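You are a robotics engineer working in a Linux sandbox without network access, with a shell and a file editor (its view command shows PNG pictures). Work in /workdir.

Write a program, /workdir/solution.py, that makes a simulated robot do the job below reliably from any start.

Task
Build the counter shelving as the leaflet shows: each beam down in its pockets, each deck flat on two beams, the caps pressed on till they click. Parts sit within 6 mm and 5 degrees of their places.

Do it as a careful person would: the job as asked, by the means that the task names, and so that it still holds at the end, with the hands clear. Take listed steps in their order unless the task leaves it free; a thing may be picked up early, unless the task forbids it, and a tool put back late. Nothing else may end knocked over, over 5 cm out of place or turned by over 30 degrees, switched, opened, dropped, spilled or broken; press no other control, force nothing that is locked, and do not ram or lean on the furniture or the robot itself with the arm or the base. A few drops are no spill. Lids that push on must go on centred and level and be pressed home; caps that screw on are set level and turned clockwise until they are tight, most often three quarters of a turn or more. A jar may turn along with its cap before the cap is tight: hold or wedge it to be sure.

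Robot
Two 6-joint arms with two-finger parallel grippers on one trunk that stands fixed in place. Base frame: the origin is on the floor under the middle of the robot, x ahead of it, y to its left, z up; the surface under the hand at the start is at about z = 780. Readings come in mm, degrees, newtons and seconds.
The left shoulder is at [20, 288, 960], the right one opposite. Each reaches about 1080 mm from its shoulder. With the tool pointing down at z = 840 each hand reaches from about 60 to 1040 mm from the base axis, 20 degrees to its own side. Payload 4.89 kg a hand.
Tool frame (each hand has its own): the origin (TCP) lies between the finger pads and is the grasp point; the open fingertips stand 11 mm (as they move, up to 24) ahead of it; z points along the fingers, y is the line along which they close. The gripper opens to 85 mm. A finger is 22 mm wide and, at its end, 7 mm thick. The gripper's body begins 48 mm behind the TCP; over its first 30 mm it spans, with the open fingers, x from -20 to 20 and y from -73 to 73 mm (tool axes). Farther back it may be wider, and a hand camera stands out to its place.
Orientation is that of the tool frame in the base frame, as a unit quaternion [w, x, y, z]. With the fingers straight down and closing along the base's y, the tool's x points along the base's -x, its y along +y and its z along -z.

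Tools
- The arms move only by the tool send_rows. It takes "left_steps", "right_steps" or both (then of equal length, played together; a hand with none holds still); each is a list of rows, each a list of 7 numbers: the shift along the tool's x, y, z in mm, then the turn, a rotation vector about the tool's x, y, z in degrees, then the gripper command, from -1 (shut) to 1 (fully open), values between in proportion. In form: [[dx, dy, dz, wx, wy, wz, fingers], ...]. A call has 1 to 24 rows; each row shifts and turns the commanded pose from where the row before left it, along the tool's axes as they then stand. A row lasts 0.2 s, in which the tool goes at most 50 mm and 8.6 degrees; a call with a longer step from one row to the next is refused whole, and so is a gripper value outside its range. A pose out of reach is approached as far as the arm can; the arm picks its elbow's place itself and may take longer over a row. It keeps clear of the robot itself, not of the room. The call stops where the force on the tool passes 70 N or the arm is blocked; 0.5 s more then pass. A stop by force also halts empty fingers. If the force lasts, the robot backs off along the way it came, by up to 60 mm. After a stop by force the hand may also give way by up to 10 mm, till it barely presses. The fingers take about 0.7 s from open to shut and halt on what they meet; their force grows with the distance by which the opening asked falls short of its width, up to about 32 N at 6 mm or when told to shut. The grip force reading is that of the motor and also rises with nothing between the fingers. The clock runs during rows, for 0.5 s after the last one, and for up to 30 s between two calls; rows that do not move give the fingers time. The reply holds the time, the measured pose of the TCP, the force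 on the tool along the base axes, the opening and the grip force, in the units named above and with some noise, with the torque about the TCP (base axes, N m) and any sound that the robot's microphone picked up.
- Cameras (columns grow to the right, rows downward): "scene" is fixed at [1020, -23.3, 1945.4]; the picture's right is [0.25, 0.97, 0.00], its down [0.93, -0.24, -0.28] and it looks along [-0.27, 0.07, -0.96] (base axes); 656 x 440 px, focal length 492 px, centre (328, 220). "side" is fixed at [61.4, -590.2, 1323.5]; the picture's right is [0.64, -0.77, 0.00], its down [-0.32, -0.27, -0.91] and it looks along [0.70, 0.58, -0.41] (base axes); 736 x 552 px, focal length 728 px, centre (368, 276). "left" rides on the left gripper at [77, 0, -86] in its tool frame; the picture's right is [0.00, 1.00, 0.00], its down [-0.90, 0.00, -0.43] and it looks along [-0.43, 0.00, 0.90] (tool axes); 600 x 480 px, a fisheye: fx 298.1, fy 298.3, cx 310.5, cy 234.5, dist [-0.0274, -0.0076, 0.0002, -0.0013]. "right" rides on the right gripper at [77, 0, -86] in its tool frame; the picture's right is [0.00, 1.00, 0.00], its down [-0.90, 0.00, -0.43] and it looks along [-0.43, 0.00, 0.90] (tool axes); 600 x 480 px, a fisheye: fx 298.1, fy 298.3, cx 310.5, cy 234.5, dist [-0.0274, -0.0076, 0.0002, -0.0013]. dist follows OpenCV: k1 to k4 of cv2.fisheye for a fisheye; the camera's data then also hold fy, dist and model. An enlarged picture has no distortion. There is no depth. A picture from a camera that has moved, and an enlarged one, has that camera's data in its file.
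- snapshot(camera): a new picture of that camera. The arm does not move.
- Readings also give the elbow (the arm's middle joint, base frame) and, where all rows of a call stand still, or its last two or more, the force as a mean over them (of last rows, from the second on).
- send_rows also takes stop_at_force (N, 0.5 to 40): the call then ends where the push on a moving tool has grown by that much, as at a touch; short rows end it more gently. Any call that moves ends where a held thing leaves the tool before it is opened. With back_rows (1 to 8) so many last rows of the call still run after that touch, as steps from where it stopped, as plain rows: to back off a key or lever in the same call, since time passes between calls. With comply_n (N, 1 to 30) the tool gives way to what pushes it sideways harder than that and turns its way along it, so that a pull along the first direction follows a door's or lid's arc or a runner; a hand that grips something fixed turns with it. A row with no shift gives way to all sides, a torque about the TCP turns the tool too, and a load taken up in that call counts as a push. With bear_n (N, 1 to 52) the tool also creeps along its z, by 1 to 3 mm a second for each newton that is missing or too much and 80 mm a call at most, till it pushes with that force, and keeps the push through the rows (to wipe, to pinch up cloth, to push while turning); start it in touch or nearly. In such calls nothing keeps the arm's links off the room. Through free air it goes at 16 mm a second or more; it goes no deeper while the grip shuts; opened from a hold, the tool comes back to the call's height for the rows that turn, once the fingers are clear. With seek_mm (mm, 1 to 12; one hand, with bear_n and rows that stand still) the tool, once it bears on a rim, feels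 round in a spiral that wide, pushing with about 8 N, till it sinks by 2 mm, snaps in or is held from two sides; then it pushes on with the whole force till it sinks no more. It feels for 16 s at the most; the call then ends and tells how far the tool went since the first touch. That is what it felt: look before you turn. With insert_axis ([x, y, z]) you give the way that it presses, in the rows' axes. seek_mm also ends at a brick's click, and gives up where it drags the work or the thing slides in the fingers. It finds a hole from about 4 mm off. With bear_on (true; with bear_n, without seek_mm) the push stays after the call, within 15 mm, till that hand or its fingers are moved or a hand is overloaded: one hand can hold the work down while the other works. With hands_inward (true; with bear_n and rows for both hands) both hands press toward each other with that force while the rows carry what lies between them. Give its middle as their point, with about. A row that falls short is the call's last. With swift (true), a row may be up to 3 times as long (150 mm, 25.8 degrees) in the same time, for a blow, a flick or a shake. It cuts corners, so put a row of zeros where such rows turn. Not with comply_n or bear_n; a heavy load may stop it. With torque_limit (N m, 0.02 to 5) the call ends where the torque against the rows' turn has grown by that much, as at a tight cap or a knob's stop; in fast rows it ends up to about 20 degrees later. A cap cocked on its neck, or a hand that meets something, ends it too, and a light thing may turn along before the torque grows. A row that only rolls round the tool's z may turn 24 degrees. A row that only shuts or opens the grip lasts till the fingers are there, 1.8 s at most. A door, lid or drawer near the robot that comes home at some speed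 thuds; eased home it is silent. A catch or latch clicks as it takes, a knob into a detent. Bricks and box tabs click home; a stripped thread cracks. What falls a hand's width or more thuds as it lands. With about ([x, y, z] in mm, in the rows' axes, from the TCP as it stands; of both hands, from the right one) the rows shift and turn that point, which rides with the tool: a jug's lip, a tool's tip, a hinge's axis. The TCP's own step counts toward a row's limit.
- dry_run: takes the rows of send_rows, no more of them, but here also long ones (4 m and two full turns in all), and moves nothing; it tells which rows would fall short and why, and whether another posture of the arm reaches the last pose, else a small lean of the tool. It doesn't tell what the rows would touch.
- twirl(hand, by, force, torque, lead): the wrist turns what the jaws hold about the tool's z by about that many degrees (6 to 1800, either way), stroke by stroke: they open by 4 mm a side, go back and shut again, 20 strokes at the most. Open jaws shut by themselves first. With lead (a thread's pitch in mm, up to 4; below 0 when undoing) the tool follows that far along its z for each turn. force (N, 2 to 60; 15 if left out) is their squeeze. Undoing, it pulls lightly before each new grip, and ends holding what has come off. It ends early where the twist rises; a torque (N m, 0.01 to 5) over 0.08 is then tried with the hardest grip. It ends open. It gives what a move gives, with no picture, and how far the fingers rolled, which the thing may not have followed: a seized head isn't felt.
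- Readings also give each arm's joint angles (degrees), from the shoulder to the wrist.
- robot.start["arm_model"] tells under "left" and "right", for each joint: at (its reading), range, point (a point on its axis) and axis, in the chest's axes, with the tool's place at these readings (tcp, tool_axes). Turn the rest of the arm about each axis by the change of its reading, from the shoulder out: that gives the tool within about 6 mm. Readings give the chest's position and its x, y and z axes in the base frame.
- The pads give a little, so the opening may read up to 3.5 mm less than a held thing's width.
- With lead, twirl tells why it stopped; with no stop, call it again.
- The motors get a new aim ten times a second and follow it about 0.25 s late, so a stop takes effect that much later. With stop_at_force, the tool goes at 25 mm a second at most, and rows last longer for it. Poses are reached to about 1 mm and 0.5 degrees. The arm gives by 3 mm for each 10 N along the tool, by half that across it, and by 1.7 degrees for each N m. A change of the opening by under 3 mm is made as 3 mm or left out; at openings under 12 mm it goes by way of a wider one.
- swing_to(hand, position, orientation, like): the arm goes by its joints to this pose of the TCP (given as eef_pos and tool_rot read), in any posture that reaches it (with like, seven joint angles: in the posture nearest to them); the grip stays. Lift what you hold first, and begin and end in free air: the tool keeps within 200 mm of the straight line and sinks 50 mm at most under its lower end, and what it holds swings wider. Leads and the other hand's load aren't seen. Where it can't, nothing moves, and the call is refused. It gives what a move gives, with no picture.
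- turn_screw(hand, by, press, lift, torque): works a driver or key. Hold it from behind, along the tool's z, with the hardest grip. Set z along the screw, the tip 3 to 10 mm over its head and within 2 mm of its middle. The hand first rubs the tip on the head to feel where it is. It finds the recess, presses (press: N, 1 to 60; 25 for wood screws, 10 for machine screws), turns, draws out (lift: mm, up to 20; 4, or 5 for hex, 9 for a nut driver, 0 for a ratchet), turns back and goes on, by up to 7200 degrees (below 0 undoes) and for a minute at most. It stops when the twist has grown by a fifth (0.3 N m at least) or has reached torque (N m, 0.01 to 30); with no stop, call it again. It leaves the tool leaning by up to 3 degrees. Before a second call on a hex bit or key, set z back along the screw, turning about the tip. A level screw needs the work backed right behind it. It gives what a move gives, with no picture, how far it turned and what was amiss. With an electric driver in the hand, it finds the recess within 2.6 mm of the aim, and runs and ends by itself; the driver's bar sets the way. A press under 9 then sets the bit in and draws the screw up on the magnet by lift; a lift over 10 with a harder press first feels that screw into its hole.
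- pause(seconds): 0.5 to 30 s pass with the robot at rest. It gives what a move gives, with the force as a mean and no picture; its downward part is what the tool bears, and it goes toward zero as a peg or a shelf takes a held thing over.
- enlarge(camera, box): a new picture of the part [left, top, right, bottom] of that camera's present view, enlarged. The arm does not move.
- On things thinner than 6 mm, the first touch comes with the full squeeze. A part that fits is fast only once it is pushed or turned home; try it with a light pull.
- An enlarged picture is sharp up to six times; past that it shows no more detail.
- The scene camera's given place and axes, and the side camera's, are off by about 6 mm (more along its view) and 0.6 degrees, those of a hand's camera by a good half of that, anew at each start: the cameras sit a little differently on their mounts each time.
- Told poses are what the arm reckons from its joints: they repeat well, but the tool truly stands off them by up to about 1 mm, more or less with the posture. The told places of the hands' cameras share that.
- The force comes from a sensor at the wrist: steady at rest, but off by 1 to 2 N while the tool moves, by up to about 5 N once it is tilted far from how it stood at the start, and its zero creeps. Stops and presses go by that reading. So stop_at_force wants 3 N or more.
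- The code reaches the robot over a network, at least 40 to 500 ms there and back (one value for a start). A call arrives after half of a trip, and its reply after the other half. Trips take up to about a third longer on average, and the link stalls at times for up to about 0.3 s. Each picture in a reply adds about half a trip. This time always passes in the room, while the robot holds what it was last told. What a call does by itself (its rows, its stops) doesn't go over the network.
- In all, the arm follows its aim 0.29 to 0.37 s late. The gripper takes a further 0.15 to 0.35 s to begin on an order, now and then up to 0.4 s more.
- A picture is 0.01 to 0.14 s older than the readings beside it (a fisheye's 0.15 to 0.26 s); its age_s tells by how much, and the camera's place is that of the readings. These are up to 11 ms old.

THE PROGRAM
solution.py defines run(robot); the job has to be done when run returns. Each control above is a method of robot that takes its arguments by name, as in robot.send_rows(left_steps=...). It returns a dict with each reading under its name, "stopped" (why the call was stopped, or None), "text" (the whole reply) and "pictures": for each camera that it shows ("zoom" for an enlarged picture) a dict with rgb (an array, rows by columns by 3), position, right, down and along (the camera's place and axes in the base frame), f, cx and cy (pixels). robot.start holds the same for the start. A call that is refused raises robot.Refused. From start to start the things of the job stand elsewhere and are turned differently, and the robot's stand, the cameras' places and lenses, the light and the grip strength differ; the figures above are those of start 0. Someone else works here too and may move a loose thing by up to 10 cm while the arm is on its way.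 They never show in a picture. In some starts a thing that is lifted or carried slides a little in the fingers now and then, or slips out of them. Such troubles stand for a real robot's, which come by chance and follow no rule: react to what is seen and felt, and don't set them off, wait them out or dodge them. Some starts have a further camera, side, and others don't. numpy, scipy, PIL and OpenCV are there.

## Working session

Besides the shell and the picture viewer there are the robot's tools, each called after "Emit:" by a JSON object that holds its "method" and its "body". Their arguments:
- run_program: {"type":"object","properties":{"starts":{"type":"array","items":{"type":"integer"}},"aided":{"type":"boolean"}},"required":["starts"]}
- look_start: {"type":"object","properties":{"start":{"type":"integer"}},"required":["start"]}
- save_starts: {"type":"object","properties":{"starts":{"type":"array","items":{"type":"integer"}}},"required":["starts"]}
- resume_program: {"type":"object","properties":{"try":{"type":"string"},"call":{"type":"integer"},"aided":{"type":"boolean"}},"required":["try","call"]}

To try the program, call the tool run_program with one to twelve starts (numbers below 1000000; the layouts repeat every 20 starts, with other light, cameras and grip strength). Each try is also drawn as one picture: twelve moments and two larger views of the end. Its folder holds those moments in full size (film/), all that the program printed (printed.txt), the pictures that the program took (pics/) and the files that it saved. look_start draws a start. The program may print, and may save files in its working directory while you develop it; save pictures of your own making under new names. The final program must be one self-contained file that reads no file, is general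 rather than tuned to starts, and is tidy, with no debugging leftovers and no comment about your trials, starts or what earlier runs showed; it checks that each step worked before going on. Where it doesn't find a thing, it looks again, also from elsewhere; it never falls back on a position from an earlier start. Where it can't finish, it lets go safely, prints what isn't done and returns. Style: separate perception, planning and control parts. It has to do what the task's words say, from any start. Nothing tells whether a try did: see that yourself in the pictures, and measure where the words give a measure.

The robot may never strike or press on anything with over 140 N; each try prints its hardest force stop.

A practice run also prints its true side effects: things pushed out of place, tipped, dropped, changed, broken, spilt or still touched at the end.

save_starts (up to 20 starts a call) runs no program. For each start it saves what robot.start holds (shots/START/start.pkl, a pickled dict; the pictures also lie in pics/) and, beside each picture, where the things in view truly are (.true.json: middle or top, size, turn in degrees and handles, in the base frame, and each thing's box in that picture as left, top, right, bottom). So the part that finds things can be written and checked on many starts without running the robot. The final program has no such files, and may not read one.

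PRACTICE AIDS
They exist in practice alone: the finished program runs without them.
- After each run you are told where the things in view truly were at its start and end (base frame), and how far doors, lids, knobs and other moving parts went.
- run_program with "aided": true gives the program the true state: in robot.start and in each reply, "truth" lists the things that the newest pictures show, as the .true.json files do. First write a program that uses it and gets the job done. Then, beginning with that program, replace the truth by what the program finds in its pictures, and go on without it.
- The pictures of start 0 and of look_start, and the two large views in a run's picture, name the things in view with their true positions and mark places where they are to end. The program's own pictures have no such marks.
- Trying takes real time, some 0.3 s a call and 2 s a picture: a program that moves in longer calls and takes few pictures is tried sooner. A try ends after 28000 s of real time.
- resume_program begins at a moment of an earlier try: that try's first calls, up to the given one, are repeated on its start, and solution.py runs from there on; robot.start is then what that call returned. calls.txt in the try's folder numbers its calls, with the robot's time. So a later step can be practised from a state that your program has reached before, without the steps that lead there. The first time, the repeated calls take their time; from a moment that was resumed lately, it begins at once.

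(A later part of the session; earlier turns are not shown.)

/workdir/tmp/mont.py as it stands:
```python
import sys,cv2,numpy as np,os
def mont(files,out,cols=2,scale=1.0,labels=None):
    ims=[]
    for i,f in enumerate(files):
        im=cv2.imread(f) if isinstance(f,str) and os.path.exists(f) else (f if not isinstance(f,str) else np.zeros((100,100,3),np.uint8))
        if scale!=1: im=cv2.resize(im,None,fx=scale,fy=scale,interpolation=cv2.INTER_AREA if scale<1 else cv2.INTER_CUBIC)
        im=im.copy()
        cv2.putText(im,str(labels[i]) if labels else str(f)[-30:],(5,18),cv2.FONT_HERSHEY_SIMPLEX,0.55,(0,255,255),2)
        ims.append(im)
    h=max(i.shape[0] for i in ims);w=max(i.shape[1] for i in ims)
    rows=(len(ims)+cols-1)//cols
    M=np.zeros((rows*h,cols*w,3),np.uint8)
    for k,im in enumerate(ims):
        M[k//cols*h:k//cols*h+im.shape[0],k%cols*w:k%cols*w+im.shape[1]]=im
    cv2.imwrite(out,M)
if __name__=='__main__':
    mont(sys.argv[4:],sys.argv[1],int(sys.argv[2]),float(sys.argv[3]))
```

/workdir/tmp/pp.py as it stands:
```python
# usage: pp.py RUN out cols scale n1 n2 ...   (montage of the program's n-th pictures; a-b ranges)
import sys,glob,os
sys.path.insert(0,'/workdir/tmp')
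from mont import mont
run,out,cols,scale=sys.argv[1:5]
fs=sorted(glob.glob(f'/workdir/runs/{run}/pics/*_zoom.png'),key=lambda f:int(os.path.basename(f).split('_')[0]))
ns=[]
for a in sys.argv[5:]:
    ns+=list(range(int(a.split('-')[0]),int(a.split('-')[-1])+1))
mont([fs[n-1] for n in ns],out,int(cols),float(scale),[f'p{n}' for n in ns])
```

```bash
cd /workdir; cat src/f_find.py
```

```text
# ---------------------------------------------------------------- perception: finding things

TABLE_Z, FARTHEST, BENCH_EDGE = 780.0, 1150.0, -92.0
BENCH = np.array([(520.0, -800.0, TABLE_Z), (1270.0, 800.0, TABLE_Z)])


def ramp(values, low, high):
    return np.clip((values - low) / (high - low), 0, 1)


# How well a pixel fits each surface, from its lightness, redness and blueness against the table's.
COLOURS = {
    "post": lambda light, red, blue: ramp(-light, 0.7, 1.15) * ramp(blue - red, 0.12, 0.27),
    "beam": lambda light, red, blue: ramp(-red, 0.26, 0.4),
    "cap": lambda light, red, blue: ramp(red, 0.32, 0.46),
    "deck": lambda light, red, blue: ramp(light, -0.1, 0.2) * ramp(blue, 0.04, 0.1) * ramp(red, -0.2, -0.12),
    "mat": lambda light, red, blue: ramp(blue - red, 0.14, 0.22) * ramp(-light, -0.05, 0.1),
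    "table": lambda light, red, blue: ramp(red - blue, -0.19, -0.13) * ramp(-red, -0.13, -0.09) * ramp(light, -1.9, -1.6),
}


def tone_of(colours):
    logs = np.log(colours)
    return np.stack([logs.mean(-1), logs[..., 0] - logs[..., 1], logs[..., 2] - logs[..., 1]], -1)


def grid_of(low, high, step):
    return np.stack(np.meshgrid(*(np.arange(a, b + 1e-6, s) for a, b, s in zip(low, high, step)), indexing="ij"), -1)


def bench_tones(view):
    uv = view.project(grid_of(*BENCH, (12, 12, 1)).reshape(-1, 3))[0]
    uv = uv[view.contains(uv)]
    return tone_of(sample(view.blurred(1.5), uv)) if len(uv) else np.zeros((0, 3))


def learn_table_tone(views):
    """Finds each camera's colour of the table: the commonest among the warm ones on the bench."""
    for camera in {view.camera for view in views}:
        tones = np.vstack([bench_tones(view) for view in views if view.camera is camera])
        tones = tones[tones[:, 1] - tones[:, 2] > np.median(tones[:, 1] - tones[:, 2])]
        tone = np.median(tones, 0)
        for width in (0.08, 0.05, 0.04):
            tone = np.median(tones[np.abs(tones - tone)[:, 1:].max(1) < width], 0)
        camera.table_tone = tone


def colour_map(view, name):
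    if name in view.layers:
        return view.layers[name]
    if "tones" not in view.layers:
        table = view.camera.table_tone.copy()
        tones = bench_tones(view)
        bare = tones[np.abs(tones - table)[:, 1:].max(1) < 0.04, 0]
        if len(bare) > 30:
            table[0] = np.clip(np.percentile(bare, 70), table[0] - 0.3, table[0] + 0.3)
        view.layers["tones"] = (tone_of(view.blurred(0.7)) - table).astype(np.float32)
    fitting = COLOURS[name](*view.layers["tones"].transpose(2, 0, 1))
    if name == "post":
        keyhole = int(9 * view.f / max(view.eye[2] - TABLE_Z - 30, 100)) | 1
        fitting = cv2.morphologyEx(fitting, cv2.MORPH_CLOSE, cv2.getStructuringElement(cv2.MORPH_ELLIPSE, (keyhole + 2,) * 2))
    view.layers[name] = fitting
    return view.layers[name]


class Evidence:
    """For each cell of a space, the share of the views that show a colour there, and their number."""

    def __init__(self, views, colour, low, high, step, hiders=()):
        self.low, self.step = np.array(low, float), np.array(step, float)
        self.cells = grid_of(low, high, step).astype(np.float32)
        total, self.count = np.zeros((2, *self.cells.shape[:3]), np.float32)
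        for view in views:
            uv, depth = view.project(self.cells)
            inside = view.contains(uv) & (depth > 40)
            if inside.any():
                limit = np.where(cv2.dilate(view.covered(view.blockers), np.ones((7, 7), np.uint8)), 0, view.depths(hiders))
                column, row = uv[inside].round().astype(int).T
                seen = depth[inside] < limit[row, column] - 1
                total[inside] += colour_map(view, colour)[row, column] * seen
                self.count[inside] += seen
        self.share = total / np.maximum(self.count, 1)

    def keep_thin(self, width):
        size = int(width / self.step[0]) | 1
        self.share -= ndimage.grey_opening(self.share, (size, size, 1))

    def scan(self, inside, outside, rotations, heights, least):
        """Yields the poses at which a template fits, best first. What a pose explains is not used again."""
        votes = ((self.share - 0.3) * np.minimum(self.count / 2, 1)).astype(np.float32)
        points = np.vstack([inside, outside])
        weights = np.r_[np.full(len(inside), 1 / len(inside)), np.full(len(outside), -1 / max(len(outside), 1))]
        pad = int(np.linalg.norm(points, axis=1).max() / self.step[0]) + 2
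        votes = np.pad(votes.transpose(2, 0, 1), ((1, 1), (2 * pad, 2 * pad), (2 * pad, 2 * pad)))
        shown = np.argwhere(votes.max(0) > 0.25)
        if not len(shown):
            return
        (i0, j0), (i1, j1) = np.maximum(shown.min(0) - pad // 2, 2 * pad), shown.max(0) + pad // 2
        options = list(itertools.product(rotations, heights))
        shifts = np.array([np.round((points @ R.T + (z - self.low[2]) * Z) / self.step) for R, z in options], int)
        shifts[..., 2] = np.clip(shifts[..., 2] + 1, 0, len(votes) - 1)
        best, which = np.full((i1 - i0, j1 - j0), -np.inf, np.float32), np.zeros((i1 - i0, j1 - j0), int)
        for n, shift in enumerate(shifts):
            score = np.zeros_like(best)
            for (i, j, k), weight in zip(shift, weights):
                cv2.scaleAdd(votes[k, i0 + i:i1 + i, j0 + j:j1 + j], weight, score, score)
            which[score > best] = n
            best = np.maximum(best, score)
        rows, columns = np.nonzero(best > least)
        cells = shifts[which[rows, columns]] + np.column_stack([rows + i0, columns + j0, 0 * rows])[:, None]
        while len(cells):
            scores = votes[cells[..., 2], cells[..., 0], cells[..., 1]] @ weights
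            n = int(np.argmax(scores))
            if scores[n] < least:
                return
            R, z = options[which[rows[n], columns[n]]]
            yield pose((*(self.low[:2] + (np.array([rows[n] + i0, columns[n] + j0]) - 2 * pad) * self.step[:2]), z), R)
            for i, j, k in cells[n, :len(inside)]:
                near = votes[max(k - 4, 0):k + 5, i - 3:i + 4, j - 3:j + 4]
                near[:] = np.minimum(near, 0)


def turns(first, last, step, then=np.eye(3)):
    return [rot(Z, angle) @ then for angle in np.arange(first, last + 1e-6, step)]


def sheet(x, y, step, R=np.eye(3)):
    return grid_of((x[0], y[0], 0), (x[1], y[1], 0), (step, step, 1)).reshape(-1, 3) @ R.T


def frame(half_x, half_y, step):
    points = sheet((-half_x, half_x), (-half_y, half_y), step)
    return points[(np.abs(points[:, :2]) > (half_x - step / 2, half_y - step / 2)).any(1)]


NOTHING = np.zeros((0, 3))
LEVEL = np.array([30.0, 30.0, 10.0, 0.02, 0.02, 10.0])


def first_fitting(poses, shape, views, others, reaches, slack, least, tries=4):
    found = (fit(Thing(shape, T), views, others, reaches, slack) for T in itertools.islice(poses, tries))
    return next((thing for thing in found if thing.score > least), None)


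def find_stand(views):
    """The leaflet's stand, upright or toppled onto its back."""
    evidence = Evidence(views, "deck", BENCH[0] + 5 * Z, BENCH[1] + 290 * Z, (10, 10, 10))
    panel = sheet((20, 280), (-190, 190), 63.3, STAND_FOLD)
    beside = np.vstack([sheet((20, 280), (y, y), 32, STAND_FOLD) for y in (-232, 232)] + [sheet((325, 325), (-190, 190), 63, STAND_FOLD)])
    plate, beside_plate = sheet((15, 175), (-190, 190), 53.3), np.vstack([sheet((15, 175), (y, y), 20) for y in (-232, 232)])
    guesses = [*itertools.islice(evidence.scan(panel, beside, turns(-30, 30, 3), [TABLE_Z + 4], 0.1), 1),
               *itertools.islice(evidence.scan(np.vstack([plate, panel[:21]]), beside_plate, turns(-30, 30, 3, rot(Y, 87)),
                                               [TABLE_Z + 195], 0.1), 1)]
    guesses = [Thing(STAND, shifted(T, back * X)) for T in guesses for back in (-30, -15, 0, 15)]
    stand = best_fit(guesses, views, reaches=(20, 15, 8, 4, 2)) if guesses else None
    return stand if stand and stand.score > 0.35 else None


def find_tray(views, hiders):
    top = TABLE_Z + MAT_THICKNESS
    evidence = Evidence(views, "mat", BENCH[0] + 8 * Z, BENCH[1] + 8 * Z, (5, 5, 5), hiders)
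    inside = np.vstack([sheet((-50, 265), (y, y), 35) for y in (-428, -230, 230, 428)] + [sheet((x, x), (-420, 420), 60) for x in (-52, 76)])
    outside = np.vstack([sheet((-50, 265), (y, y), 35) for y in (-453, 453)] + [sheet((-75, -75), (-420, 420), 60)]
                        + [sheet((290, 290), (y, y + 180), 45) for y in (-420, 240)])
    return first_fitting(evidence.scan(inside, outside, turns(-20, 20, 1), [top], 0.2), TRAY, views, hiders, (8, 5, 3, 1.5), LEVEL, 0.25)


def find_base(views, others, near):
    """The base plate with its sockets, looked for outward from a pose."""
    shifts = sorted(sheet((-100, 100), (-100, 100), 12.5), key=np.linalg.norm)
    poses = (near @ pose(shift, rot(Z, angle)) for shift in shifts for angle in (0, -6, 6))
    return first_fitting(poses, BASE, views, others, (8, 5, 3, 1.5, 1), LEVEL, 0.42, None)


def rod(axis, half_length, step):
    return np.linspace(-half_length, half_length, 1 + round(2 * half_length / step))[:, None] * axis


LYING_POST = np.column_stack([Y, Z, X])


def part_places(shape, views, hiders, low, high):
    """Yields rough poses of such parts between two corners, likeliest first."""
    heights = np.arange(low[2] + 7, high[2] + 1, 7.0)
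    evidence = Evidence(views, shape.kind, (*low[:2], low[2] + 7), (*high[:2], high[2] + 14), (4, 4, 7), hiders)
    evidence.keep_thin(24 if shape is DECK else 56)
    if shape is POST:
        tall = Evidence(views, shape.kind, (*low[:2], low[2] + 40), (*high[:2], low[2] + 240), (4, 4, 25), hiders)
        tall.keep_thin(56)
        yield from (shifted(T, -11 * Z) for T in tall.scan(rod(Z, 87.5, 25), NOTHING, [np.eye(3)], [low[2] + 140], 0.35))
        slants = [R for slope in (0, -6, 6, -13, 13) for R in turns(0, 177, 3, rot(Y, slope) @ LYING_POST)]
        yield from evidence.scan(rod(Z, 120, 10), NOTHING, slants, heights[:-1], 0.07)
    elif shape is BEAM:
        slants = [R for slope in (0, -7, 7) for R in turns(0, 177, 3, rot(Y, slope))]
        yield from evidence.scan(rod(X, 92, 9), NOTHING, slants, heights[:-1], 0.15)
    elif shape is DECK:
        yield from (shifted(T, -28 * Z) for T in evidence.scan(rod(Y, 32, 6), NOTHING, turns(0, 176, 4), heights[2:], 0.15))
    else:
        yield from evidence.scan(grid_of((-6, -6, -4), (6, 6, 4), (6, 6, 8)).reshape(-1, 3), NOTHING, [np.eye(3)], heights[:-1], 0.25)


def fit_part(shape, T, views, others):
    """Fits a part from a rough pose, trying each way up that it may lie."""
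    if shape is POST:
        bars = [fit(Thing(BAR, T @ pose(rotation=rot(Z, roll))), views, others, (10, 6, 3, 1.5)) for roll in (0, 45, 90, 135)]
        bars.sort(key=lambda bar: -bar.score)
        rolls = [bars[0].T, bars[1].T, bars[0].T @ pose(rotation=rot(Z, 90))]
        tries = [slid(Thing(POST, T @ pose(rotation=rot(Y, flip))), views, others, Z, np.arange(-54, 55, 2.0))
                 for T in rolls for flip in (0, 180)]
        guesses = [thing for _, thing in sorted(tries, key=lambda pair: -pair[0])[:3]]
        return best_fit(guesses, views, others, (4, 3, 1.5, 1))
    if shape is BEAM:
        beam = best_fit([Thing(BEAM, T @ pose(rotation=rot(X, roll))) for roll in (0, 45, 90, 135)], views, others, (7, 4, 2))
        tries = [slid(Thing(BEAM, beam.T @ pose(rotation=rot(X, flip))), views, others, X, np.arange(-40, 41, 2.0)) for flip in (0, 180)]
        return max((fit(thing, views, others, (3, 1.5, 1)) for _, thing in tries), key=lambda beam: beam.score + 0.1 * beam.T[2, 2])
    if shape is DECK:
        return best_fit([Thing(DECK, shifted(T, up * Z)) for up in (-6, 0, 6)], views, others, (7, 4, 2, 1))
    lyings = [R for lying in (np.eye(3), rot(X, 90), rot(Y, 90)) for R in turns(0, 150, 30, lying)]
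    cap = best_fit([Thing(CAP, pose(T[:3, 3], R)) for R in lyings], views, others, (7, 4, 2, 1))
    return way_up(cap, views, others)


def cap_marks(cap, view):
    """How clearly a view shows the seam under a cap's roof, and its dark opening, where this pose has them."""
    def light(y, z):
        return math.log(sample(view.blurred(0.7), view.project(apply(cap.T, rod(X, 8, 2) + (0, y, z)))[0]).mean())

    sight = unit(apply(inv(cap.T), view.eye))
    side, level = math.copysign(10, sight[1]), CAP_HEIGHT / 2 - CAP_ROOF
    seam = max(min(light(side, z - 1.7), light(side, z + 1.7)) - light(side, z) for z in level + np.linspace(-1.5, 1.5, 9))
    opening = min(light(-8.5, -9), light(8.5, -9)) - min(light(y, -9) for y in (-4, 0, 4))
    return (abs(sight[1]) > 0.35) * abs(sight[1]) * np.clip(seam - 0.025, -0.025, 0.06) \
        + (sight[2] < -0.35) * abs(sight[2]) * np.clip(0.3 * (opening - 0.2), -0.04, 0.06)


def way_up(cap, views, others):
    """Tells which of a cap's four long faces is its top. It stands upright unless its marks show otherwise."""
    clear = [view for view in views if view.contains(view.project(cap.corners())[0]).all()
             and not Solids([*others, *view.blockers]).hide(view.eye, cap.at[None] + 6 * Z).any()]
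    tries = [Thing(CAP, cap.T @ pose(rotation=rot(X, roll))) for roll in (0, 90, 180, 270)]
    marks, best = max(((sum(cap_marks(tried, view) for view in clear), tried) for tried in tries), key=lambda pair: pair[0])
    guesses = [best] if marks > 0.025 or best.T[2, 2] > 0.8 else [Thing(CAP, pose(cap.at, R)) for R in turns(0, 165, 15)]
    return best_fit(guesses, views, others, (5, 3, 1.5, 1))


def colour_share(thing, views, others):
    """How much of a thing's visible body has its colour, where no other part of its kind accounts for that."""
    body = thing.shape.spheres[thing.shape.coloured, :3]
    points, shares = apply(thing.T, body[::1 + len(body) // 40]), []
    alike = Solids([other for other in others if other.shape is thing.shape])
    for view in views:
        uv = view.project(points)[0]
        shown = view.contains(uv)
        if shown.any():
            shown &= ~Solids([*others, *view.blockers]).hide(view.eye, points) & np.isinf(alike.entry(view.eye, points - view.eye, -3))
            shares.extend(sample(colour_map(view, thing.shape.kind), uv[shown]) if shown.any() else ())
    return float(np.sum(shares) / (len(shares) + 2))


def merit(part, views, others):
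    """Rates a fitted part by its edges and colour; zero where it can't lie."""
    if part.support < 20 or part.at[0] > FARTHEST or part.corners()[:, 2].min() < TABLE_Z - 9:
        return 0.0
    if any(other.shape is TRAY and apply(inv(other.T), part.at)[0] < BENCH_EDGE - 8 for other in others):
        return 0.0
    spheres = part.spheres()
    if np.mean(Solids(others).gaps(spheres) < -0.5 * spheres[:, 3] - 1) > 0.3:
        return 0.0
    return part.score * min(1.0, colour_share(part, views, others) + 0.25)


LEAST_MERIT = 0.36


def find_parts(shape, views, known, wanted, low=BENCH[0], high=BENCH[1] + 63 * Z):
    """Up to wanted parts of a shape that aren't among the known things, best first."""
    hiders = [thing for thing in known if thing.shape is STAND]
    places = part_places(shape, views, hiders, low, np.minimum(high, (FARTHEST + 100, 1e4, 1e4)))
    found, doubtful = [], []
    for T in itertools.islice((T for T in itertools.islice(places, 60) if T[0, 3] < FARTHEST), 2 * wanted + 5):
        part = fit_part(shape, T, views, known + found)
        part.merit = merit(part, views, known + found)
        (found if part.merit > 0.55 else doubtful).append(part)
        if len(found) == wanted:
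            return found
    while doubtful and len(found) < wanted:
        part = max(doubtful, key=lambda part: merit(part, views, known + found))
        doubtful.remove(part)
        part = fit_part(shape, part.T, views, known + found)
        part.merit = merit(part, views, known + found)
        if part.merit < LEAST_MERIT:
            break
        found.append(part)
    return found


class Clutter:
    """Everything else on the bench, as the space that no view shows to be empty."""

    STEP, LOW, HIGH = 8.0, np.array([480.0, -900.0, TABLE_Z + 8]), np.array([1400.0, 900.0, TABLE_Z + 360])

    def __init__(self, views, known, tray):
        cells = grid_of(self.LOW, self.HIGH, [self.STEP] * 3).astype(np.float32)
        empty, full = np.zeros((2, *cells.shape[:3]), np.int8)
        for view in views:
            uv, depth = view.project(cells)
            inside = view.contains(uv) & (depth > 40)
            column, row = uv[inside].round().astype(int).T
            pixels = grid_of((0, 0), view.size - 1, (1, 1)).transpose(1, 0, 2)
            ground = apply(inv(tray.T), view.on_level(pixels.reshape(-1, 2), TABLE_Z))[:, 0].reshape(pixels.shape[:2])
            limit = view.depths(known)
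            bare = (cv2.blur(colour_map(view, "table"), (5, 5)) > 0.6) | (ground < BENCH_EDGE + 10) | (limit < 1e4)
            limit[cv2.dilate(view.covered(view.blockers), np.ones((13, 13), np.uint8)) > 0] = 0
            seen = depth[inside] < limit[row, column]
            empty[inside] += seen & bare[row, column]
            full[inside] += seen & ~bare[row, column]
        local = apply(inv(tray.T), cells)
        beyond = (cells[..., 0] > FARTHEST) | (np.abs(local[..., 1]) > 700) & (local[..., 0] > BENCH_EDGE)
        taken = np.where(empty + full > 0, full > 2 * empty, beyond) & ((local[..., 0] > 280) | (np.abs(local[..., 1]) > 445))
        taken &= np.cumsum(empty > 1 + full, axis=2) < 2
        taken = ndimage.binary_opening(taken, np.ones((2, 2, 2))) & (local[..., 0] > BENCH_EDGE)
        self.heights = self.LOW[2] + self.STEP * np.max(taken * np.arange(1, taken.shape[2] + 1), axis=2) - self.STEP
        self.distance = (ndimage.distance_transform_edt(~taken) * self.STEP - self.STEP / 2).astype(np.float32)

    def clearance(self, spheres):
        index = (spheres[:, :3] - self.LOW) / self.STEP
        cell = np.clip(index.round().astype(int), 0, np.array(self.distance.shape) - 1)
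        outside = np.linalg.norm(index - cell, axis=1) * self.STEP
        return float((np.hypot(self.distance[tuple(cell.T)], np.maximum(outside - self.STEP, 0)) - spheres[:, 3]).min())
```

```bash
cd /workdir; awk '{c=substr($1,2)+0} c>=336 && c<=446' runs/026_start13/log.txt | grep -v '  post ' | cut -c1-170; echo; awk '{c=substr($1,2)+0} (c>=62 && c<=86)||(c>=118 && c<=200)' runs/026_start0/log.txt | grep -v '  post ' | cut -c1-170
```

```text
c339 p103 t785 inspect beam [796.9 -278.9 800.6] [0.86 0.79] [[1.47 1.72] [1.69 0.30]]
c339 p103 t785 MOVE Pick beam [796.5 -278.2 799.4 -1.26 -1.37 90.2] right 19.7 [6.90 0.00 25.3 179.0 0.00 18.8]
c343 p104 t797 glance 0.58 66.3 [0.17 -0.22 0.18] 0.35
c345 p104 t801 approach None [-0.67 -0.50 0.37 -0.11 0.02 -0.17] [-0.10 0.90 1.50]
c346 p104 t802 shut 7.90 8 [-0.40 1.00 1.40] 33.0
c347 p104 t806 lifted 7.90 [0.10 1.00 0.30]
c348 p105 t806 load 1 False 0.69 36.8 [-0.10 0.66 -0.04 -0.04 -0.00 -0.03]
c348 p105 t806 INSERT rear beam of level 1 1.63
c350 p105 t815 watched True [-297.4 0.22 172.8]
c352 p107 t815 shelving 0.61 120.4 [1.84 -0.20 0.18 0.08 -0.11 0.38]
c352 p107 t815 shelving 0.75 570.8 [0.11 -0.29 -1.18 0.16 -0.05 -0.30]
c352 p107 t815 load 2 True 0.77 115.9 [-0.04 0.15 0.74 -0.12 -0.06 -0.11]
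c352 p107 t815 align [2.08 -0.54 0.32] 0.43
c358 p110 t826 shelving 0.69 244.4 [-0.66 -0.18 -0.38 0.02 -0.09 -0.10]
c358 p110 t826 shelving 0.76 551.1 [0.81 -0.13 -0.90 0.12 0.02 -0.24]
c358 p110 t826 load 3 True 0.77 136.1 [-0.69 -0.21 0.29 -0.22 -0.16 0.18]
c358 p110 t826 align [-0.48 -0.38 -0.12] 0.09
c363 p113 t830 shelving 0.68 199.0 [0.30 -0.01 -0.18 -0.01 -0.02 0.07]
c363 p113 t830 shelving 0.77 573.9 [0.63 -0.18 -0.70 0.12 0.03 -0.35]
c363 p113 t830 load 3 True 0.80 139.4 [0.33 0.25 0.20 -0.25 0.22 -0.02]
c363 p113 t830 align [0.45 -0.61 -0.32] 0.27
c368 p116 t834 shelving 0.69 188.0 [-0.01 -0.26 -0.20 -0.03 -0.03 -0.03]
c368 p116 t834 shelving 0.77 582.0 [0.73 0.12 -0.54 0.14 0.04 -0.33]
c368 p116 t834 load 3 True 0.79 134.5 [0.18 -0.18 -0.14 -0.22 -0.07 -0.05]
c368 p116 t834 align [-0.16 -0.33 0.43] 0.32
c370 p116 t840 descend 6 True [-0.46 0.15 0.10] [0.30 1.30 1.90] [-0.20 0.08 0.01]
c374 p118 t843 shelving 0.67 162.4 [0.06 -0.01 -0.19 0.01 -0.03 -0.02]
c374 p118 t843 shelving 0.76 575.8 [0.74 0.08 -0.35 0.13 0.07 -0.27]
c374 p118 t843 SEATED rear beam of level 1 0.80 145.9 [0.02 0.01 -0.46 -0.03 -0.07 0.10]
c374 p118 t843 CHECKPOINT built 5 real 1023 cpu 176
c380 p120 t869 inspect beam [697.2 -278.5 800.0] [0.74 0.71] [[17.4 4.23] [23.4 1.03]]
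c380 p120 t869 MOVE Pick beam [697.4 -268.4 814.2 -0.97 4.89 90.1] right 4.20 [-12.0 -0.00 17.5 180.0 0.00 0.00]
c383 p121 t878 glance 0.60 49.0 [-0.05 -0.01 -0.14] 0.27
c385 p121 t882 approach None [-0.37 -0.05 -0.08 -0.18 0.33 0.26] [-1.10 0.00 1.70]
c386 p121 t884    reply [stopped in row 1 (right hand): the held thing left the tool; the commanded pose is now the measured one] []
c386 p121 t884 shut 0.00 8 [-0.70 0.40 1.70] 25.8
c389 p121 t891 TROUBLE the fingers didn't shut on a beam
c389 p121 t891 CHECKPOINT built 5 real 1070 cpu 190
c393 p123 t906 inspect beam [697.4 -268.4 814.0] [0.46 0.41] [[3.90 2.27] [24.4 28.8]]
c393 p123 t906 MOVE Pick beam [697.0 -266.8 810.5 -2.99 6.36 89.9] right 8.17 [-6.90 -0.00 19.3 -0.00 -168.0 -0.00]
c396 p124 t914 glance 0.66 53.4 [0.30 0.01 -0.05] 0.26
c398 p124 t919 approach None [-0.77 -0.06 -0.55 0.31 0.04 -0.06] [-1.70 -0.80 0.20]
c399 p124 t920 shut 7.90 8 [-1.30 -0.80 0.20] 33.0
c400 p124 t924 lifted 7.90 [-2.40 -1.00 -0.50]
c401 p125 t924 load 1 False 0.55 32.5 [-0.00 0.46 -0.06 -0.03 -0.00 0.18]
c401 p125 t924 INSERT front beam of level 1 0.78
c403 p125 t933 watched True [-243.2 -0.94 238.6]
c405 p127 t933 shelving 0.63 173.5 [-0.84 1.27 -0.31 0.03 0.05 0.09]
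c405 p127 t933 shelving 0.77 665.5 [0.57 0.08 -1.18 0.16 0.17 -0.28]
c405 p127 t933 load 2 True 0.65 111.8 [1.54 -0.12 -11.0 0.06 -5.98 0.28]
c405 p127 t933 align [-1.19 -0.08 10.9] 5.85
c408 p129 t936 shelving 0.64 171.1 [-0.04 -0.01 -0.05 0.01 0.04 -0.02]
c408 p129 t936 shelving 0.78 676.0 [0.52 0.14 -1.19 0.15 0.15 -0.26]
c408 p129 t936 load 2 True 0.78 139.6 [-12.3 -0.12 -0.03 -0.12 0.16 0.10]
c408 p129 t936 align [2.19 14.6 6.30] 2.83
c411 p131 t939 shelving 0.65 185.9 [-0.20 0.13 -0.09 0.01 0.04 -0.09]
c411 p131 t939 shelving 0.78 676.4 [0.80 -0.03 -1.08 0.12 0.11 -0.18]
c411 p131 t939 load 2 True 0.78 138.8 [0.02 0.33 -0.08 -0.18 -0.16 -0.04]
c411 p131 t939 align [5.13 11.3 5.73] 2.59
c417 p134 t950 shelving 0.69 280.5 [0.65 -0.17 0.34 -0.03 0.08 -0.14]
c417 p134 t950 shelving 0.77 568.6 [0.22 0.03 -1.37 0.13 0.02 -0.08]
c417 p134 t950 load 3 True 0.81 153.0 [-0.65 -0.31 -0.39 -0.37 0.05 0.20]
c417 p134 t950 align [-9.32 -20.5 -2.36] 0.53
c421 p137 t953 shelving 0.69 276.1 [-0.08 0.09 0.12 -0.02 0.01 -0.01]
c421 p137 t953 shelving 0.77 581.2 [0.10 -0.01 -1.58 0.15 0.04 -0.06]
c421 p137 t953 load 3 True 0.71 162.3 [0.72 -0.29 1.73 -0.19 -0.12 -0.12]
c421 p137 t953 align [-0.94 -0.43 1.20] 0.32
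c426 p140 t958 shelving 0.71 243.9 [-0.21 -0.23 -0.51 0.02 0.03 0.08]
c426 p140 t958 shelving 0.74 520.1 [-0.16 0.25 -0.85 -0.01 -0.16 -0.20]
c426 p140 t958 load 3 True 0.71 162.9 [-0.19 0.11 -1.94 -0.03 0.17 -0.12]
c426 p140 t958 align [0.16 0.42 2.10] 0.36
c431 p143 t962 shelving 0.31 120.2 [-2.19 -0.40 -1.56 0.03 0.02 0.62]
c439 p143 t980 TROUBLE the shelving isn't where it was
c439 p143 t980 STAGE [740.0 -423.2 791.0 0.00 0.00 0.00]
c442 p144 t992 load 1 False 0.53 36.8 [0.01 0.57 0.05 -0.02 -0.00 -0.01]
c444 p144 t998 put down None -8.60
c446 p144 t1002 CHECKPOINT built 5 real 1235 cpu 210

c63 p25 t167 inspect post [866.2 -162.2 825.9] [0.79 0.79] [[0.77 0.73] [0.77 179.4]]
c63 p25 t167 MOVE Pick post [866.3 -162.0 825.2 53.6 -88.8 -78.9] right 78.1 [5.55 20.7 -3.68 92.5 71.0 -71.0]
c68 p26 t186 glance 0.75 84.7 [-0.37 0.30 -0.15] 0.20
c70 p26 t191 approach None [0.30 -0.06 0.05 0.04 0.19 -0.02] [0.30 -0.60 0.70]
c71 p26 t193 shut 21.1 20 [1.10 -2.60 3.60] 31.9
c80 p26 t214 TROUBLE the right hand met something
c80 p26 t214 CHECKPOINT built 1 real 255 cpu 44
c84 p28 t226 inspect post [866.0 -161.7 825.0] [0.78 0.57] [[1.19 6.47] [2.38 23.3]]
c84 p28 t226 MOVE Pick post [867.1 -162.0 825.0 56.9 -85.1 -84.7] right 17.6 [-0.00 21.4 -21.7 80.2 80.2 -61.5]
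c121 p41 t304 inspect post [955.9 -130.7 793.5] [0.81 0.81] [[1.01 0.63] [1.01 0.62]]
c121 p41 t304 MOVE Pick post [956.1 -131.5 794.0 57.0 -79.9 -83.0] right 77.3 [5.55 20.7 -3.68 92.5 71.0 -71.0]
c125 p42 t315 glance 0.82 119.6 [-0.68 0.39 -0.40] 0.18
c127 p42 t320 approach None [0.06 0.16 0.41 0.18 -0.02 -0.00] [0.00 -0.60 0.50]
c128 p42 t322 shut 21.1 20 [1.20 -1.40 3.80] 31.8
c129 p42 t326 lifted 20.9 [0.60 -0.50 -1.30]
c130 p43 t326 load 1 False 0.84 70.0 [-0.44 -1.41 0.16 -0.42 -0.81 0.07]
c130 p43 t326 INSERT front left post 10.9
c133 p43 t340 watched True [-1.96 254.4 134.0]
c135 p45 t340 shelving 0.70 225.0 [0.41 -0.02 0.03 -0.02 0.05 -0.10]
c135 p45 t340 shelving 0.61 241.7 [-0.71 -0.29 -0.21 0.03 -0.06 0.02]
c135 p45 t340 load 2 True 0.82 145.3 [-0.58 0.63 0.24 0.37 -0.07 0.09]
c135 p45 t340 align [1.25 1.83 -0.60] 0.33
c140 p48 t346 shelving 0.73 253.0 [0.14 -0.08 -0.03 -0.04 -0.01 -0.06]
c140 p48 t346 shelving 0.61 237.5 [-0.84 -0.30 -0.33 0.07 -0.07 0.05]
c140 p48 t346 load 3 True 0.81 164.0 [-0.15 -0.14 0.09 -0.08 0.03 -0.02]
c140 p48 t346 align [0.22 -0.04 0.22] 0.37
c142 p48 t351 descend 6 True [0.50 -0.45 28.2] [2.30 -1.20 1.30] [0.11 0.29 0.15]
c143 p48 t353 descend 12 True [-0.00 0.45 27.0] [3.30 -0.60 0.80] [0.24 0.13 0.22]
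c144 p48 t356 descend 20 False [-0.41 0.18 0.29] [1.80 -1.30 15.1] [0.19 0.03 0.12]
c149 p51 t360 shelving 0.72 241.1 [-0.22 0.06 0.04 0.02 0.01 0.09]
c149 p51 t360 shelving 0.63 244.7 [-0.61 -0.42 -0.34 0.06 -0.08 -0.05]
c149 p51 t360 load 3 True 0.90 180.0 [0.22 -0.46 -0.14 0.48 0.48 0.01]
c149 p51 t360 align [-1.20 -0.91 -0.75] 0.99
c151 p51 t367 descend 6 True [0.11 -0.04 5.60] [1.60 -1.50 2.50] [0.08 0.23 0.15]
c152 p51 t369 descend 12 True [-0.09 0.34 5.50] [1.80 -1.20 3.50] [0.08 0.19 0.12]
c153 p51 t371 descend 20 True [-1.34 -0.45 5.38] [2.10 -1.60 3.50] [0.11 0.28 0.17]
c157 p54 t374 shelving 0.71 243.4 [0.22 0.03 -0.14 -0.01 -0.00 -0.06]
c157 p54 t374 shelving 0.63 243.1 [-0.84 -0.46 -0.25 0.05 -0.08 -0.01]
c157 p54 t374 load 3 True 0.71 146.2 [0.20 -1.82 -1.00 0.90 0.36 0.25]
c157 p54 t374 align [-2.37 0.06 2.23] 1.02
c161 p57 t377 shelving 0.75 250.2 [-0.42 0.05 0.04 0.04 0.05 0.08]
c161 p57 t377 shelving 0.61 238.2 [-0.47 -0.42 -0.31 0.04 -0.10 -0.09]
c161 p57 t377 load 3 True 0.72 145.8 [0.12 0.49 0.20 0.05 0.20 0.02]
c161 p57 t377 align [0.57 -0.78 -0.28] 0.27
c163 p57 t383 descend 6 True [-0.38 -0.11 4.78] [1.50 -1.10 2.90] [0.07 0.27 0.12]
c164 p57 t385 descend 12 True [-0.18 0.04 4.75] [2.50 -1.30 3.40] [0.06 0.25 0.16]
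c165 p57 t387 descend 20 True [-0.81 0.03 4.72] [1.70 -1.20 3.20] [0.08 0.21 0.16]
c168 p57 t393 TROUBLE the front left post doesn't go in
c168 p57 t393 INSERT front right post 19.3
c171 p57 t405 watched True [-3.04 254.6 135.4]
c173 p59 t405 shelving 0.71 222.3 [-0.34 0.07 -0.07 -0.05 -0.03 -0.02]
c173 p59 t405 shelving 0.66 184.2 [-0.37 -0.62 0.32 0.04 -0.03 -0.06]
c173 p59 t405 load 2 True 0.70 122.6 [0.11 -0.18 0.36 -0.06 -0.00 0.16]
c173 p59 t405 align [-1.23 -0.16 -0.59] 0.46
c178 p62 t410 shelving 0.73 250.6 [-0.27 -0.37 -0.05 -0.02 -0.02 -0.15]
c178 p62 t410 shelving 0.66 178.2 [0.22 -0.46 0.19 0.05 -0.03 0.06]
c178 p62 t410 load 3 True 0.85 174.3 [-0.04 0.79 -4.82 -0.02 -0.03 0.03]
c178 p62 t410 align [0.74 0.27 5.21] 0.32
c182 p65 t414 shelving 0.70 247.1 [0.21 -0.08 0.14 -0.03 0.01 0.07]
c182 p65 t414 shelving 0.66 177.8 [-0.06 -0.41 0.10 0.06 -0.04 0.00]
c182 p65 t414 load 3 True 0.86 177.3 [-0.28 -0.54 -0.06 0.00 0.02 0.14]
c182 p65 t414 align [-0.20 0.62 0.03] 0.13
c184 p65 t421 descend 6 True [-1.22 -0.07 -0.33] [2.50 -1.90 2.60] [-0.01 0.20 0.14]
c188 p67 t425 shelving 0.78 211.7 [-0.21 0.42 -0.24 0.01 -0.01 -0.11]
c188 p67 t425 shelving 0.66 175.1 [0.11 -0.81 0.18 0.06 -0.03 0.10]
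c188 p67 t425 SEATED front right post 0.84 185.9 [0.15 -0.28 -0.04 0.14 -0.05 0.03]
c188 p67 t425 CHECKPOINT built 3 real 545 cpu 60
c194 p69 t451 inspect post [977.3 2.97 789.5] [0.88 0.88] [[0.49 0.28] [0.49 0.28]]
c194 p69 t451 MOVE Drag post [977.4 3.16 789.1 -79.5 -48.3 50.6] right 90.7 [976.2 -89.5 789.1 -86.7 -24.6 26.6]
c198 p70 t468 glance 0.86 60.2 [-0.17 0.02 -0.46] 0.16
```

```bash
cd /workdir; cat src/e_fit.py; sed -n 1,113p src/d_camera.py; python3 tmp/pp.py 026_start13 tmp/m1.png 4 0.55 119-123 138 141-143
```

```text
# ---------------------------------------------------------------- perception: fitting shapes to edges

class Sighting:
    """The edge points of a thing that one view should show, matched to the edges in its picture."""

    def __init__(self, view, thing, hiders):
        self.view = view
        edges, R = thing.shape.edges, thing.T[:3, :3]
        points = apply(thing.T, edges[:, :3])
        uv, depth = view.project(points)
        sight = (view.eye - points) @ R
        sight /= np.linalg.norm(sight, axis=1, keepdims=True)
        one, two = (sight * edges[:, 6:9]).sum(1), (sight * edges[:, 9:12]).sum(1)
        shown = np.where(edges[:, 18] > 0, one * two < 0, np.minimum(one, two) > np.where(one == two, 0.25, 0)) & view.contains(uv, 4) & (depth > 25)
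        shown &= (edges[:, 19] == 0) | (edges[:, 19] * one * view.f / depth > 3)
        shown &= np.abs((sight * edges[:, 3:6]).sum(1)) < 0.96
        shown[shown] = ~hiders.hide(view.eye, points[shown])
        self.edges = edges[shown]

    def match(self, T, reach):
        """Looks up to reach (mm) across each edge. Sets the offsets (mm), their weights and their gradients."""
        view, edges, R = self.view, self.edges, T[:3, :3]
        self.points = apply(T, edges[:, :3])
        uv, depth = view.project(self.points)
        along = view.project(self.points + edges[:, 3:6] @ R.T)[0] - uv
        outward = view.project(self.points + edges[:, 12:15] @ R.T)[0] - uv
        along /= np.maximum(np.linalg.norm(along, axis=1, keepdims=True), 1e-9)
        normal = along[:, ::-1] * (1, -1)
        normal *= np.where((normal * outward).sum(1) < 0, -1, 1)[:, None]
        self.pixel = float(np.median(depth)) / view.f
        span = max(reach / self.pixel, 2.0)
        step = max(span / 10, 0.7)
        offsets = np.arange(-math.ceil(span / step) - 2, math.ceil(span / step) + 3) * step
        places = uv[:, None] + offsets[:, None] * normal[:, None]
        image = view.blurred(0.7 if step < 1.2 else 1.5)
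        sideways = along[:, None] * min(1.2 / self.pixel, 4.0)
        profile = sum(sample(image, places + k * sideways) for k in (-1, 0, 1))
        profile = np.log(profile) if span > 5 else profile / profile.mean(1, keepdims=True)
        change = profile[:, :-2] - profile[:, 2:]
        contrast = edges[:, None, 15:18]
        response = np.where(contrast.any(2), (change * contrast).sum(2), np.abs(change).mean(2))
        peak = (response[:, 1:-1] >= response[:, :-2]) & (response[:, 1:-1] > response[:, 2:])
        strength = np.maximum(response[:, 1:-1], 0) * peak
        strength = strength ** 2 / (strength ** 2 + 0.06 ** 2) * strength ** 0.3
        best = np.argmax(strength * (1 - 0.5 * (offsets[2:-2] / offsets[-1]) ** 2), axis=1)
        rows = np.arange(len(best))
        before, top, after = (response[rows, best + k] for k in range(3))
        fraction = np.clip(0.5 * (before - after) / np.minimum(before - 2 * top + after, -1e-9), -0.5, 0.5)
        self.weight = peak[rows, best] * np.maximum(top, 0) ** 2 / (top ** 2 + 0.06 ** 2)
        self.offset = (offsets[best + 2] + fraction * step) * depth / view.f
        slope = -((uv - view.centre) * normal).sum(1, keepdims=True) / view.f
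        self.gradient = np.hstack([normal, slope]) @ view.T[:3, :3].T

    def jacobian(self, centre):
        """Change of the offsets with a shift (mm) of the thing and a turn (degrees) about the centre."""
        return np.hstack([self.gradient, np.cross(self.points - centre, self.gradient) * (math.pi / 180)])


def sightings_of(thing, views, others):
    points = apply(thing.T, thing.shape.edges[::3, :3])
    found = [Sighting(view, thing, Solids([thing, *others, *view.blockers])) for view in views
             if view.contains(view.project(points)[0]).any()]
    return [s for s in found if len(s.edges) >= 4]


def shown_edges(thing, views, others):
    return sum(len(s.edges) for s in sightings_of(thing, views, others))


FREE = np.array([30.0, 30.0, 30.0, 20.0, 20.0, 20.0])


def fit(thing, views, others=(), reaches=(6, 3, 1.5, 1), slack=FREE):
    """Moves a thing till its edges lie on those in the views.

    slack tells how far it may shift (mm) along and turn (degrees) about its own axes. The result's
    score is the share of its visible edge points that were found; its support is their number."""
    T, sightings = thing.T, []
    for stage, reach in enumerate(reaches):
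        if stage % 2 == 0:
            sightings = sightings_of(Thing(thing.shape, T), views, others)
        if not sightings:
            return Thing(thing.shape, thing.T, 0.0)
        for s in sightings:
            s.match(T, reach)
        J = np.vstack([s.jacobian(T[:3, 3]) for s in sightings])
        J = np.hstack([J[:, :3] @ T[:3, :3], J[:, 3:] @ T[:3, :3]])
        offset, weight = (np.concatenate([getattr(s, name) for s in sightings]) for name in ("offset", "weight"))
        noise = np.concatenate([np.full(len(s.offset), math.hypot(0.25, 0.6 * s.pixel)) for s in sightings])
        back = inv(T) @ thing.T
        pull, step = np.r_[back[:3, 3], turn_of(back[:3, :3])] / slack ** 2, np.zeros(6)
        for scale in np.geomspace(max(reach, 1.0), max(reach / 4, 0.4), 5):
            w = weight / (1 + ((offset - J @ step) / np.maximum(scale, noise)) ** 2) ** 2 / (3 * noise) ** 2
            step = np.linalg.solve((J.T * w) @ J + np.diag(slack ** -2.0), (J.T * w) @ offset + pull)
        T = T @ pose(step[:3], rot_vec(step[3:]))
    found = weight * np.exp(-0.5 * ((offset - J @ step) / (1.8 * noise)) ** 2)
    return Thing(thing.shape, T, float(found.sum() / (len(found) + 3)), float(found.sum()))


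def slid(thing, views, others, axis, shifts):
    """The shift along one of its axes at which most of a thing's cross edges are met, and their number."""
    counts = np.zeros(len(shifts))
    for s in sightings_of(thing, views, others):
        edges = s.edges[np.abs(s.edges[:, 3:6] @ axis) < 0.8]
        if len(edges):
            s.edges = np.tile(edges, (len(shifts), 1))
            s.edges[:, :3] += np.repeat(shifts, len(edges))[:, None] * axis
            s.match(thing.T, 2.0)
            counts += (s.weight * np.exp(-0.5 * (s.offset / 1.5) ** 2)).reshape(len(shifts), -1).sum(1) - 0.3 * len(edges)
    return counts.max(), Thing(thing.shape, thing.T @ pose(shifts[counts.argmax()] * axis))


def best_fit(guesses, views, others=(), reaches=(6, 3, 1.5, 1), slack=FREE):
    return max((fit(guess, views, others, reaches, slack) for guess in guesses), key=lambda thing: thing.score)


# ---------------------------------------------------------------- perception: camera calibration

def ray_gaps(eye_a, rays_a, eye_b, rays_b):
    """How far two rays pass each other, and their lengths to that place."""
    across, base = np.cross(rays_a, rays_b), eye_b - eye_a
    square = np.maximum((across ** 2).sum(1), 1e-9)
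    lengths = [(np.cross(base, rays) * across).sum(1) / square for rays in (rays_b, rays_a)]
    return (base * across).sum(1) / np.sqrt(square), *lengths


def feature_pairs(views):
    """Pixels that show the same spot in two views."""
    sift, matcher, features, pairs = cv2.SIFT_create(1200, contrastThreshold=0.015), cv2.BFMatcher(), [], []
    for view in views:
        clear = 1 - cv2.dilate(view.covered(view.blockers), np.ones((15, 15), np.uint8))
        points, marks = sift.detectAndCompute(cv2.cvtColor(view.rgb, cv2.COLOR_RGB2GRAY), clear)
        features.append((np.array([p.pt for p in points]) - 0.25, marks))
    for (a, (uv_a, marks_a)), (b, (uv_b, marks_b)) in itertools.combinations(zip(views, features), 2):
        if min(len(uv_a), len(uv_b)) < 10 or np.linalg.norm(a.eye - b.eye) < 60:
            continue
        good = [(m.queryIdx, m.trainIdx) for m, n in matcher.knnMatch(marks_a, marks_b, k=2) if m.distance < 0.75 * n.distance]
        if len(good) >= 8:
            at_a, at_b = uv_a[[i for i, _ in good]], uv_b[[j for _, j in good]]
            miss, *lengths = ray_gaps(a.eye, a.rays(at_a), b.eye, b.rays(at_b))
            keep = np.flatnonzero((np.abs(miss) < 20) & (np.min(lengths, 0) > 120) & (np.max(lengths, 0) < 800))
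            keep = keep[::1 + len(keep) // 60]
            if len(keep) >= 6:
                pairs.append((a, at_a[keep], b, at_b[keep]))
    return pairs


def finger_offset(views):
    """Where the TCP lies in the frame of the camera that took these views, all with the hand wide open."""
    steady = copy.copy(views[0])
    steady.rgb, steady.told = np.mean([view.rgb for view in views], 0), CAMERA_MOUNT
    steady.layers, steady.blockers = {}, []
    shape = finger_shape()
    guesses = [Thing(shape, pose(shift)) for shift in itertools.product((-5, 0, 5), (-4, 0, 4), (-6, 0, 6))]
    fingers = best_fit(guesses, [steady], reaches=(4, 3, 2, 1, 0.6), slack=np.array([8, 8, 8, 0.02, 0.02, 0.02]))
    if fingers.score < 0.5:
        raise Trouble("a hand's camera doesn't show its fingers")
    return apply(inv(steady.T), fingers.at - 7 * Z)


def calibrate(views):
    """Corrects the cameras' told places, so that the views agree with each other and with the fingers."""
    cameras = list(dict.fromkeys(view.camera for view in views))
    seen = [finger_offset([view for view in views if view.camera is camera]) for camera in cameras]
    told, pairs = apply(inv(CAMERA_MOUNT), -7 * Z), feature_pairs(views)

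    def misses(turns):
        for camera, turn, offset in zip(cameras, turns.reshape(-1, 3), seen):
            camera.correction = pose(told - rot_vec(turn) @ offset, rot_vec(turn))
        terms = [turns * 1.5]
        for a, at_a, b, at_b in pairs:
            miss, length_a, length_b = ray_gaps(a.eye, a.rays(at_a), b.eye, b.rays(at_b))
            terms.append(miss * 900 / np.clip(length_a + length_b, 500, 2000))
        return np.concatenate(terms)

    turns = np.full(3 * len(cameras), 1e-3)
    for scale in (3.0, 1.0, 0.6):
        turns = optimize.least_squares(misses, turns, loss="cauchy", f_scale=scale, max_nfev=20).x
    misses(turns)


# ---------------------------------------------------------------- perception: pictures

class Camera:
    """A camera's lens, and the correction to its told place."""

    def __init__(self, picture):
        self.f = np.array([picture["f"], picture.get("fy", picture["f"])])
        self.centre = np.array([picture["cx"], picture["cy"]])
        self.dist = picture["dist"] if picture.get("model") == "fisheye" else None
        self.size = np.array(picture["rgb"].shape[1::-1])
        self.correction = np.eye(4)
        self.table_tone = None

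    def pixels(self, points):
        """Where points in the camera's frame fall in its plain picture."""
        if self.dist is None:
            return self.centre + self.f * points[:, :2] / np.maximum(points[:, 2:], 1e-3)
        off = np.maximum(np.linalg.norm(points[:, :2], axis=1), 1e-9)
        angle = np.minimum(np.arctan2(off, points[:, 2]), 1.2)
        bent = angle * (1 + sum(k * angle ** (2 * i + 2) for i, k in enumerate(self.dist)))
        return self.centre + self.f * points[:, :2] * (bent / off)[:, None]

    def crop(self, points, least=100):
        """The box to enlarge so as to show these points, or None if they are out of view."""
        uv = self.pixels(points)
        uv = uv[(np.linalg.norm(uv - self.centre, axis=1) < 260) & (uv[:, 1] < 410)]
        if len(uv) < 0.2 * len(points):
            return None
        low, high = np.clip(uv.min(0) - 6, 0, self.size), np.clip(uv.max(0) + 6, 0, self.size)
        half = np.maximum(high - low, least) / 2
        middle = np.clip((low + high) / 2, half, self.size - half)
        return [int(v) for v in (*(middle - half), *(middle + half))]


def camera_pose(picture):
    axes = np.column_stack([picture["right"], picture["down"], picture["along"]])
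    return pose(picture["position"], Rotation.from_matrix(axes).as_matrix())


class View:
    """An enlarged (pinhole) picture, with the parts of the robot that stood in its way."""

    def __init__(self, picture, camera, blockers=(), opening=None):
        self.rgb, self.camera, self.blockers, self.opening = picture["rgb"], camera, list(blockers), opening
        self.f, self.centre = picture["f"], np.array([picture["cx"], picture["cy"]]) - 0.5
        self.told, self.registration = camera_pose(picture), np.eye(4)
        self.size = np.array(self.rgb.shape[1::-1])
        self.layers = {}

    @property
    def T(self):
        return self.registration @ self.told @ self.camera.correction

    @property
    def eye(self):
        return self.T[:3, 3]

    def blurred(self, blur):
        if blur not in self.layers:
            self.layers[blur] = cv2.GaussianBlur(self.rgb.astype(np.float32), (0, 0), blur) + 10
        return self.layers[blur]

    def project(self, points):
        """Pixels and depths of points in the base frame."""
        local = apply(inv(self.T), points)
        depth = np.maximum(local[..., 2], 1e-3)
        return self.centre + self.f * local[..., :2] / depth[..., None], depth

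    def contains(self, uv, border=3):
        return np.all((uv >= border) & (uv < self.size - border), axis=-1)

    def local_rays(self, uv):
        rays = np.column_stack([(np.asarray(uv) - self.centre) / self.f, np.ones(len(uv))])
        return rays / np.linalg.norm(rays, axis=1, keepdims=True)

    def rays(self, uv):
        return self.local_rays(uv) @ self.T[:3, :3].T

    def on_level(self, uv, z):
        rays = self.rays(uv)
        return self.eye + rays * ((z - self.eye[2]) / np.minimum(rays[:, 2:], -1e-3))

    def depths(self, things, coarse=4):
        """Depth at which each pixel meets one of the things."""
        grid = np.stack(np.meshgrid(*(np.arange(coarse / 2, n, coarse) for n in self.size)), -1)
        rays = np.dstack([(grid - self.centre) / self.f, np.ones(grid.shape[:2])]) @ self.T[:3, :3].T
        depths = np.minimum(Solids(things).entry(self.eye, rays.reshape(-1, 3)), 1e5).astype(np.float32)
        depths = cv2.erode(depths.reshape(grid.shape[:2]), np.ones((2, 2), np.uint8))
        return cv2.resize(depths, tuple(self.size), interpolation=cv2.INTER_NEAREST)

    def covered(self, things):
        """Mask of the pixels that show these things."""
        mask = np.zeros(self.rgb.shape[:2], np.uint8)
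        for thing in things:
            for solid in thing.shape.solids:
                corners = apply(thing.T, solid)
                corners = (corners[:, None] + np.linspace(0, 0.5, 4)[:, None, None, None]
                           * (corners[None] - corners[:, None])).reshape(-1, 3)
                uv, depth = self.project(corners)
                if (depth > 12).sum() > 3:
                    hull = cv2.convexHull(np.clip(uv[depth > 12], -5000, 5000).round().astype(np.int32))
                    cv2.fillConvexPoly(mask, hull, 1)
        return mask


def sample(image, uv):
    """Image values at sub-pixel places, in an array of any shape."""
    flat = np.asarray(uv, np.float32).reshape(-1, 2)
    padded = np.vstack([flat, np.zeros((-len(flat) % 512, 2), np.float32)]).reshape(-1, 512, 2)
    values = cv2.remap(image, padded, None, cv2.INTER_LINEAR, borderMode=cv2.BORDER_REPLICATE)
    return values.reshape(-1, *image.shape[2:])[:len(flat)].reshape(*uv.shape[:-1], *image.shape[2:])
```

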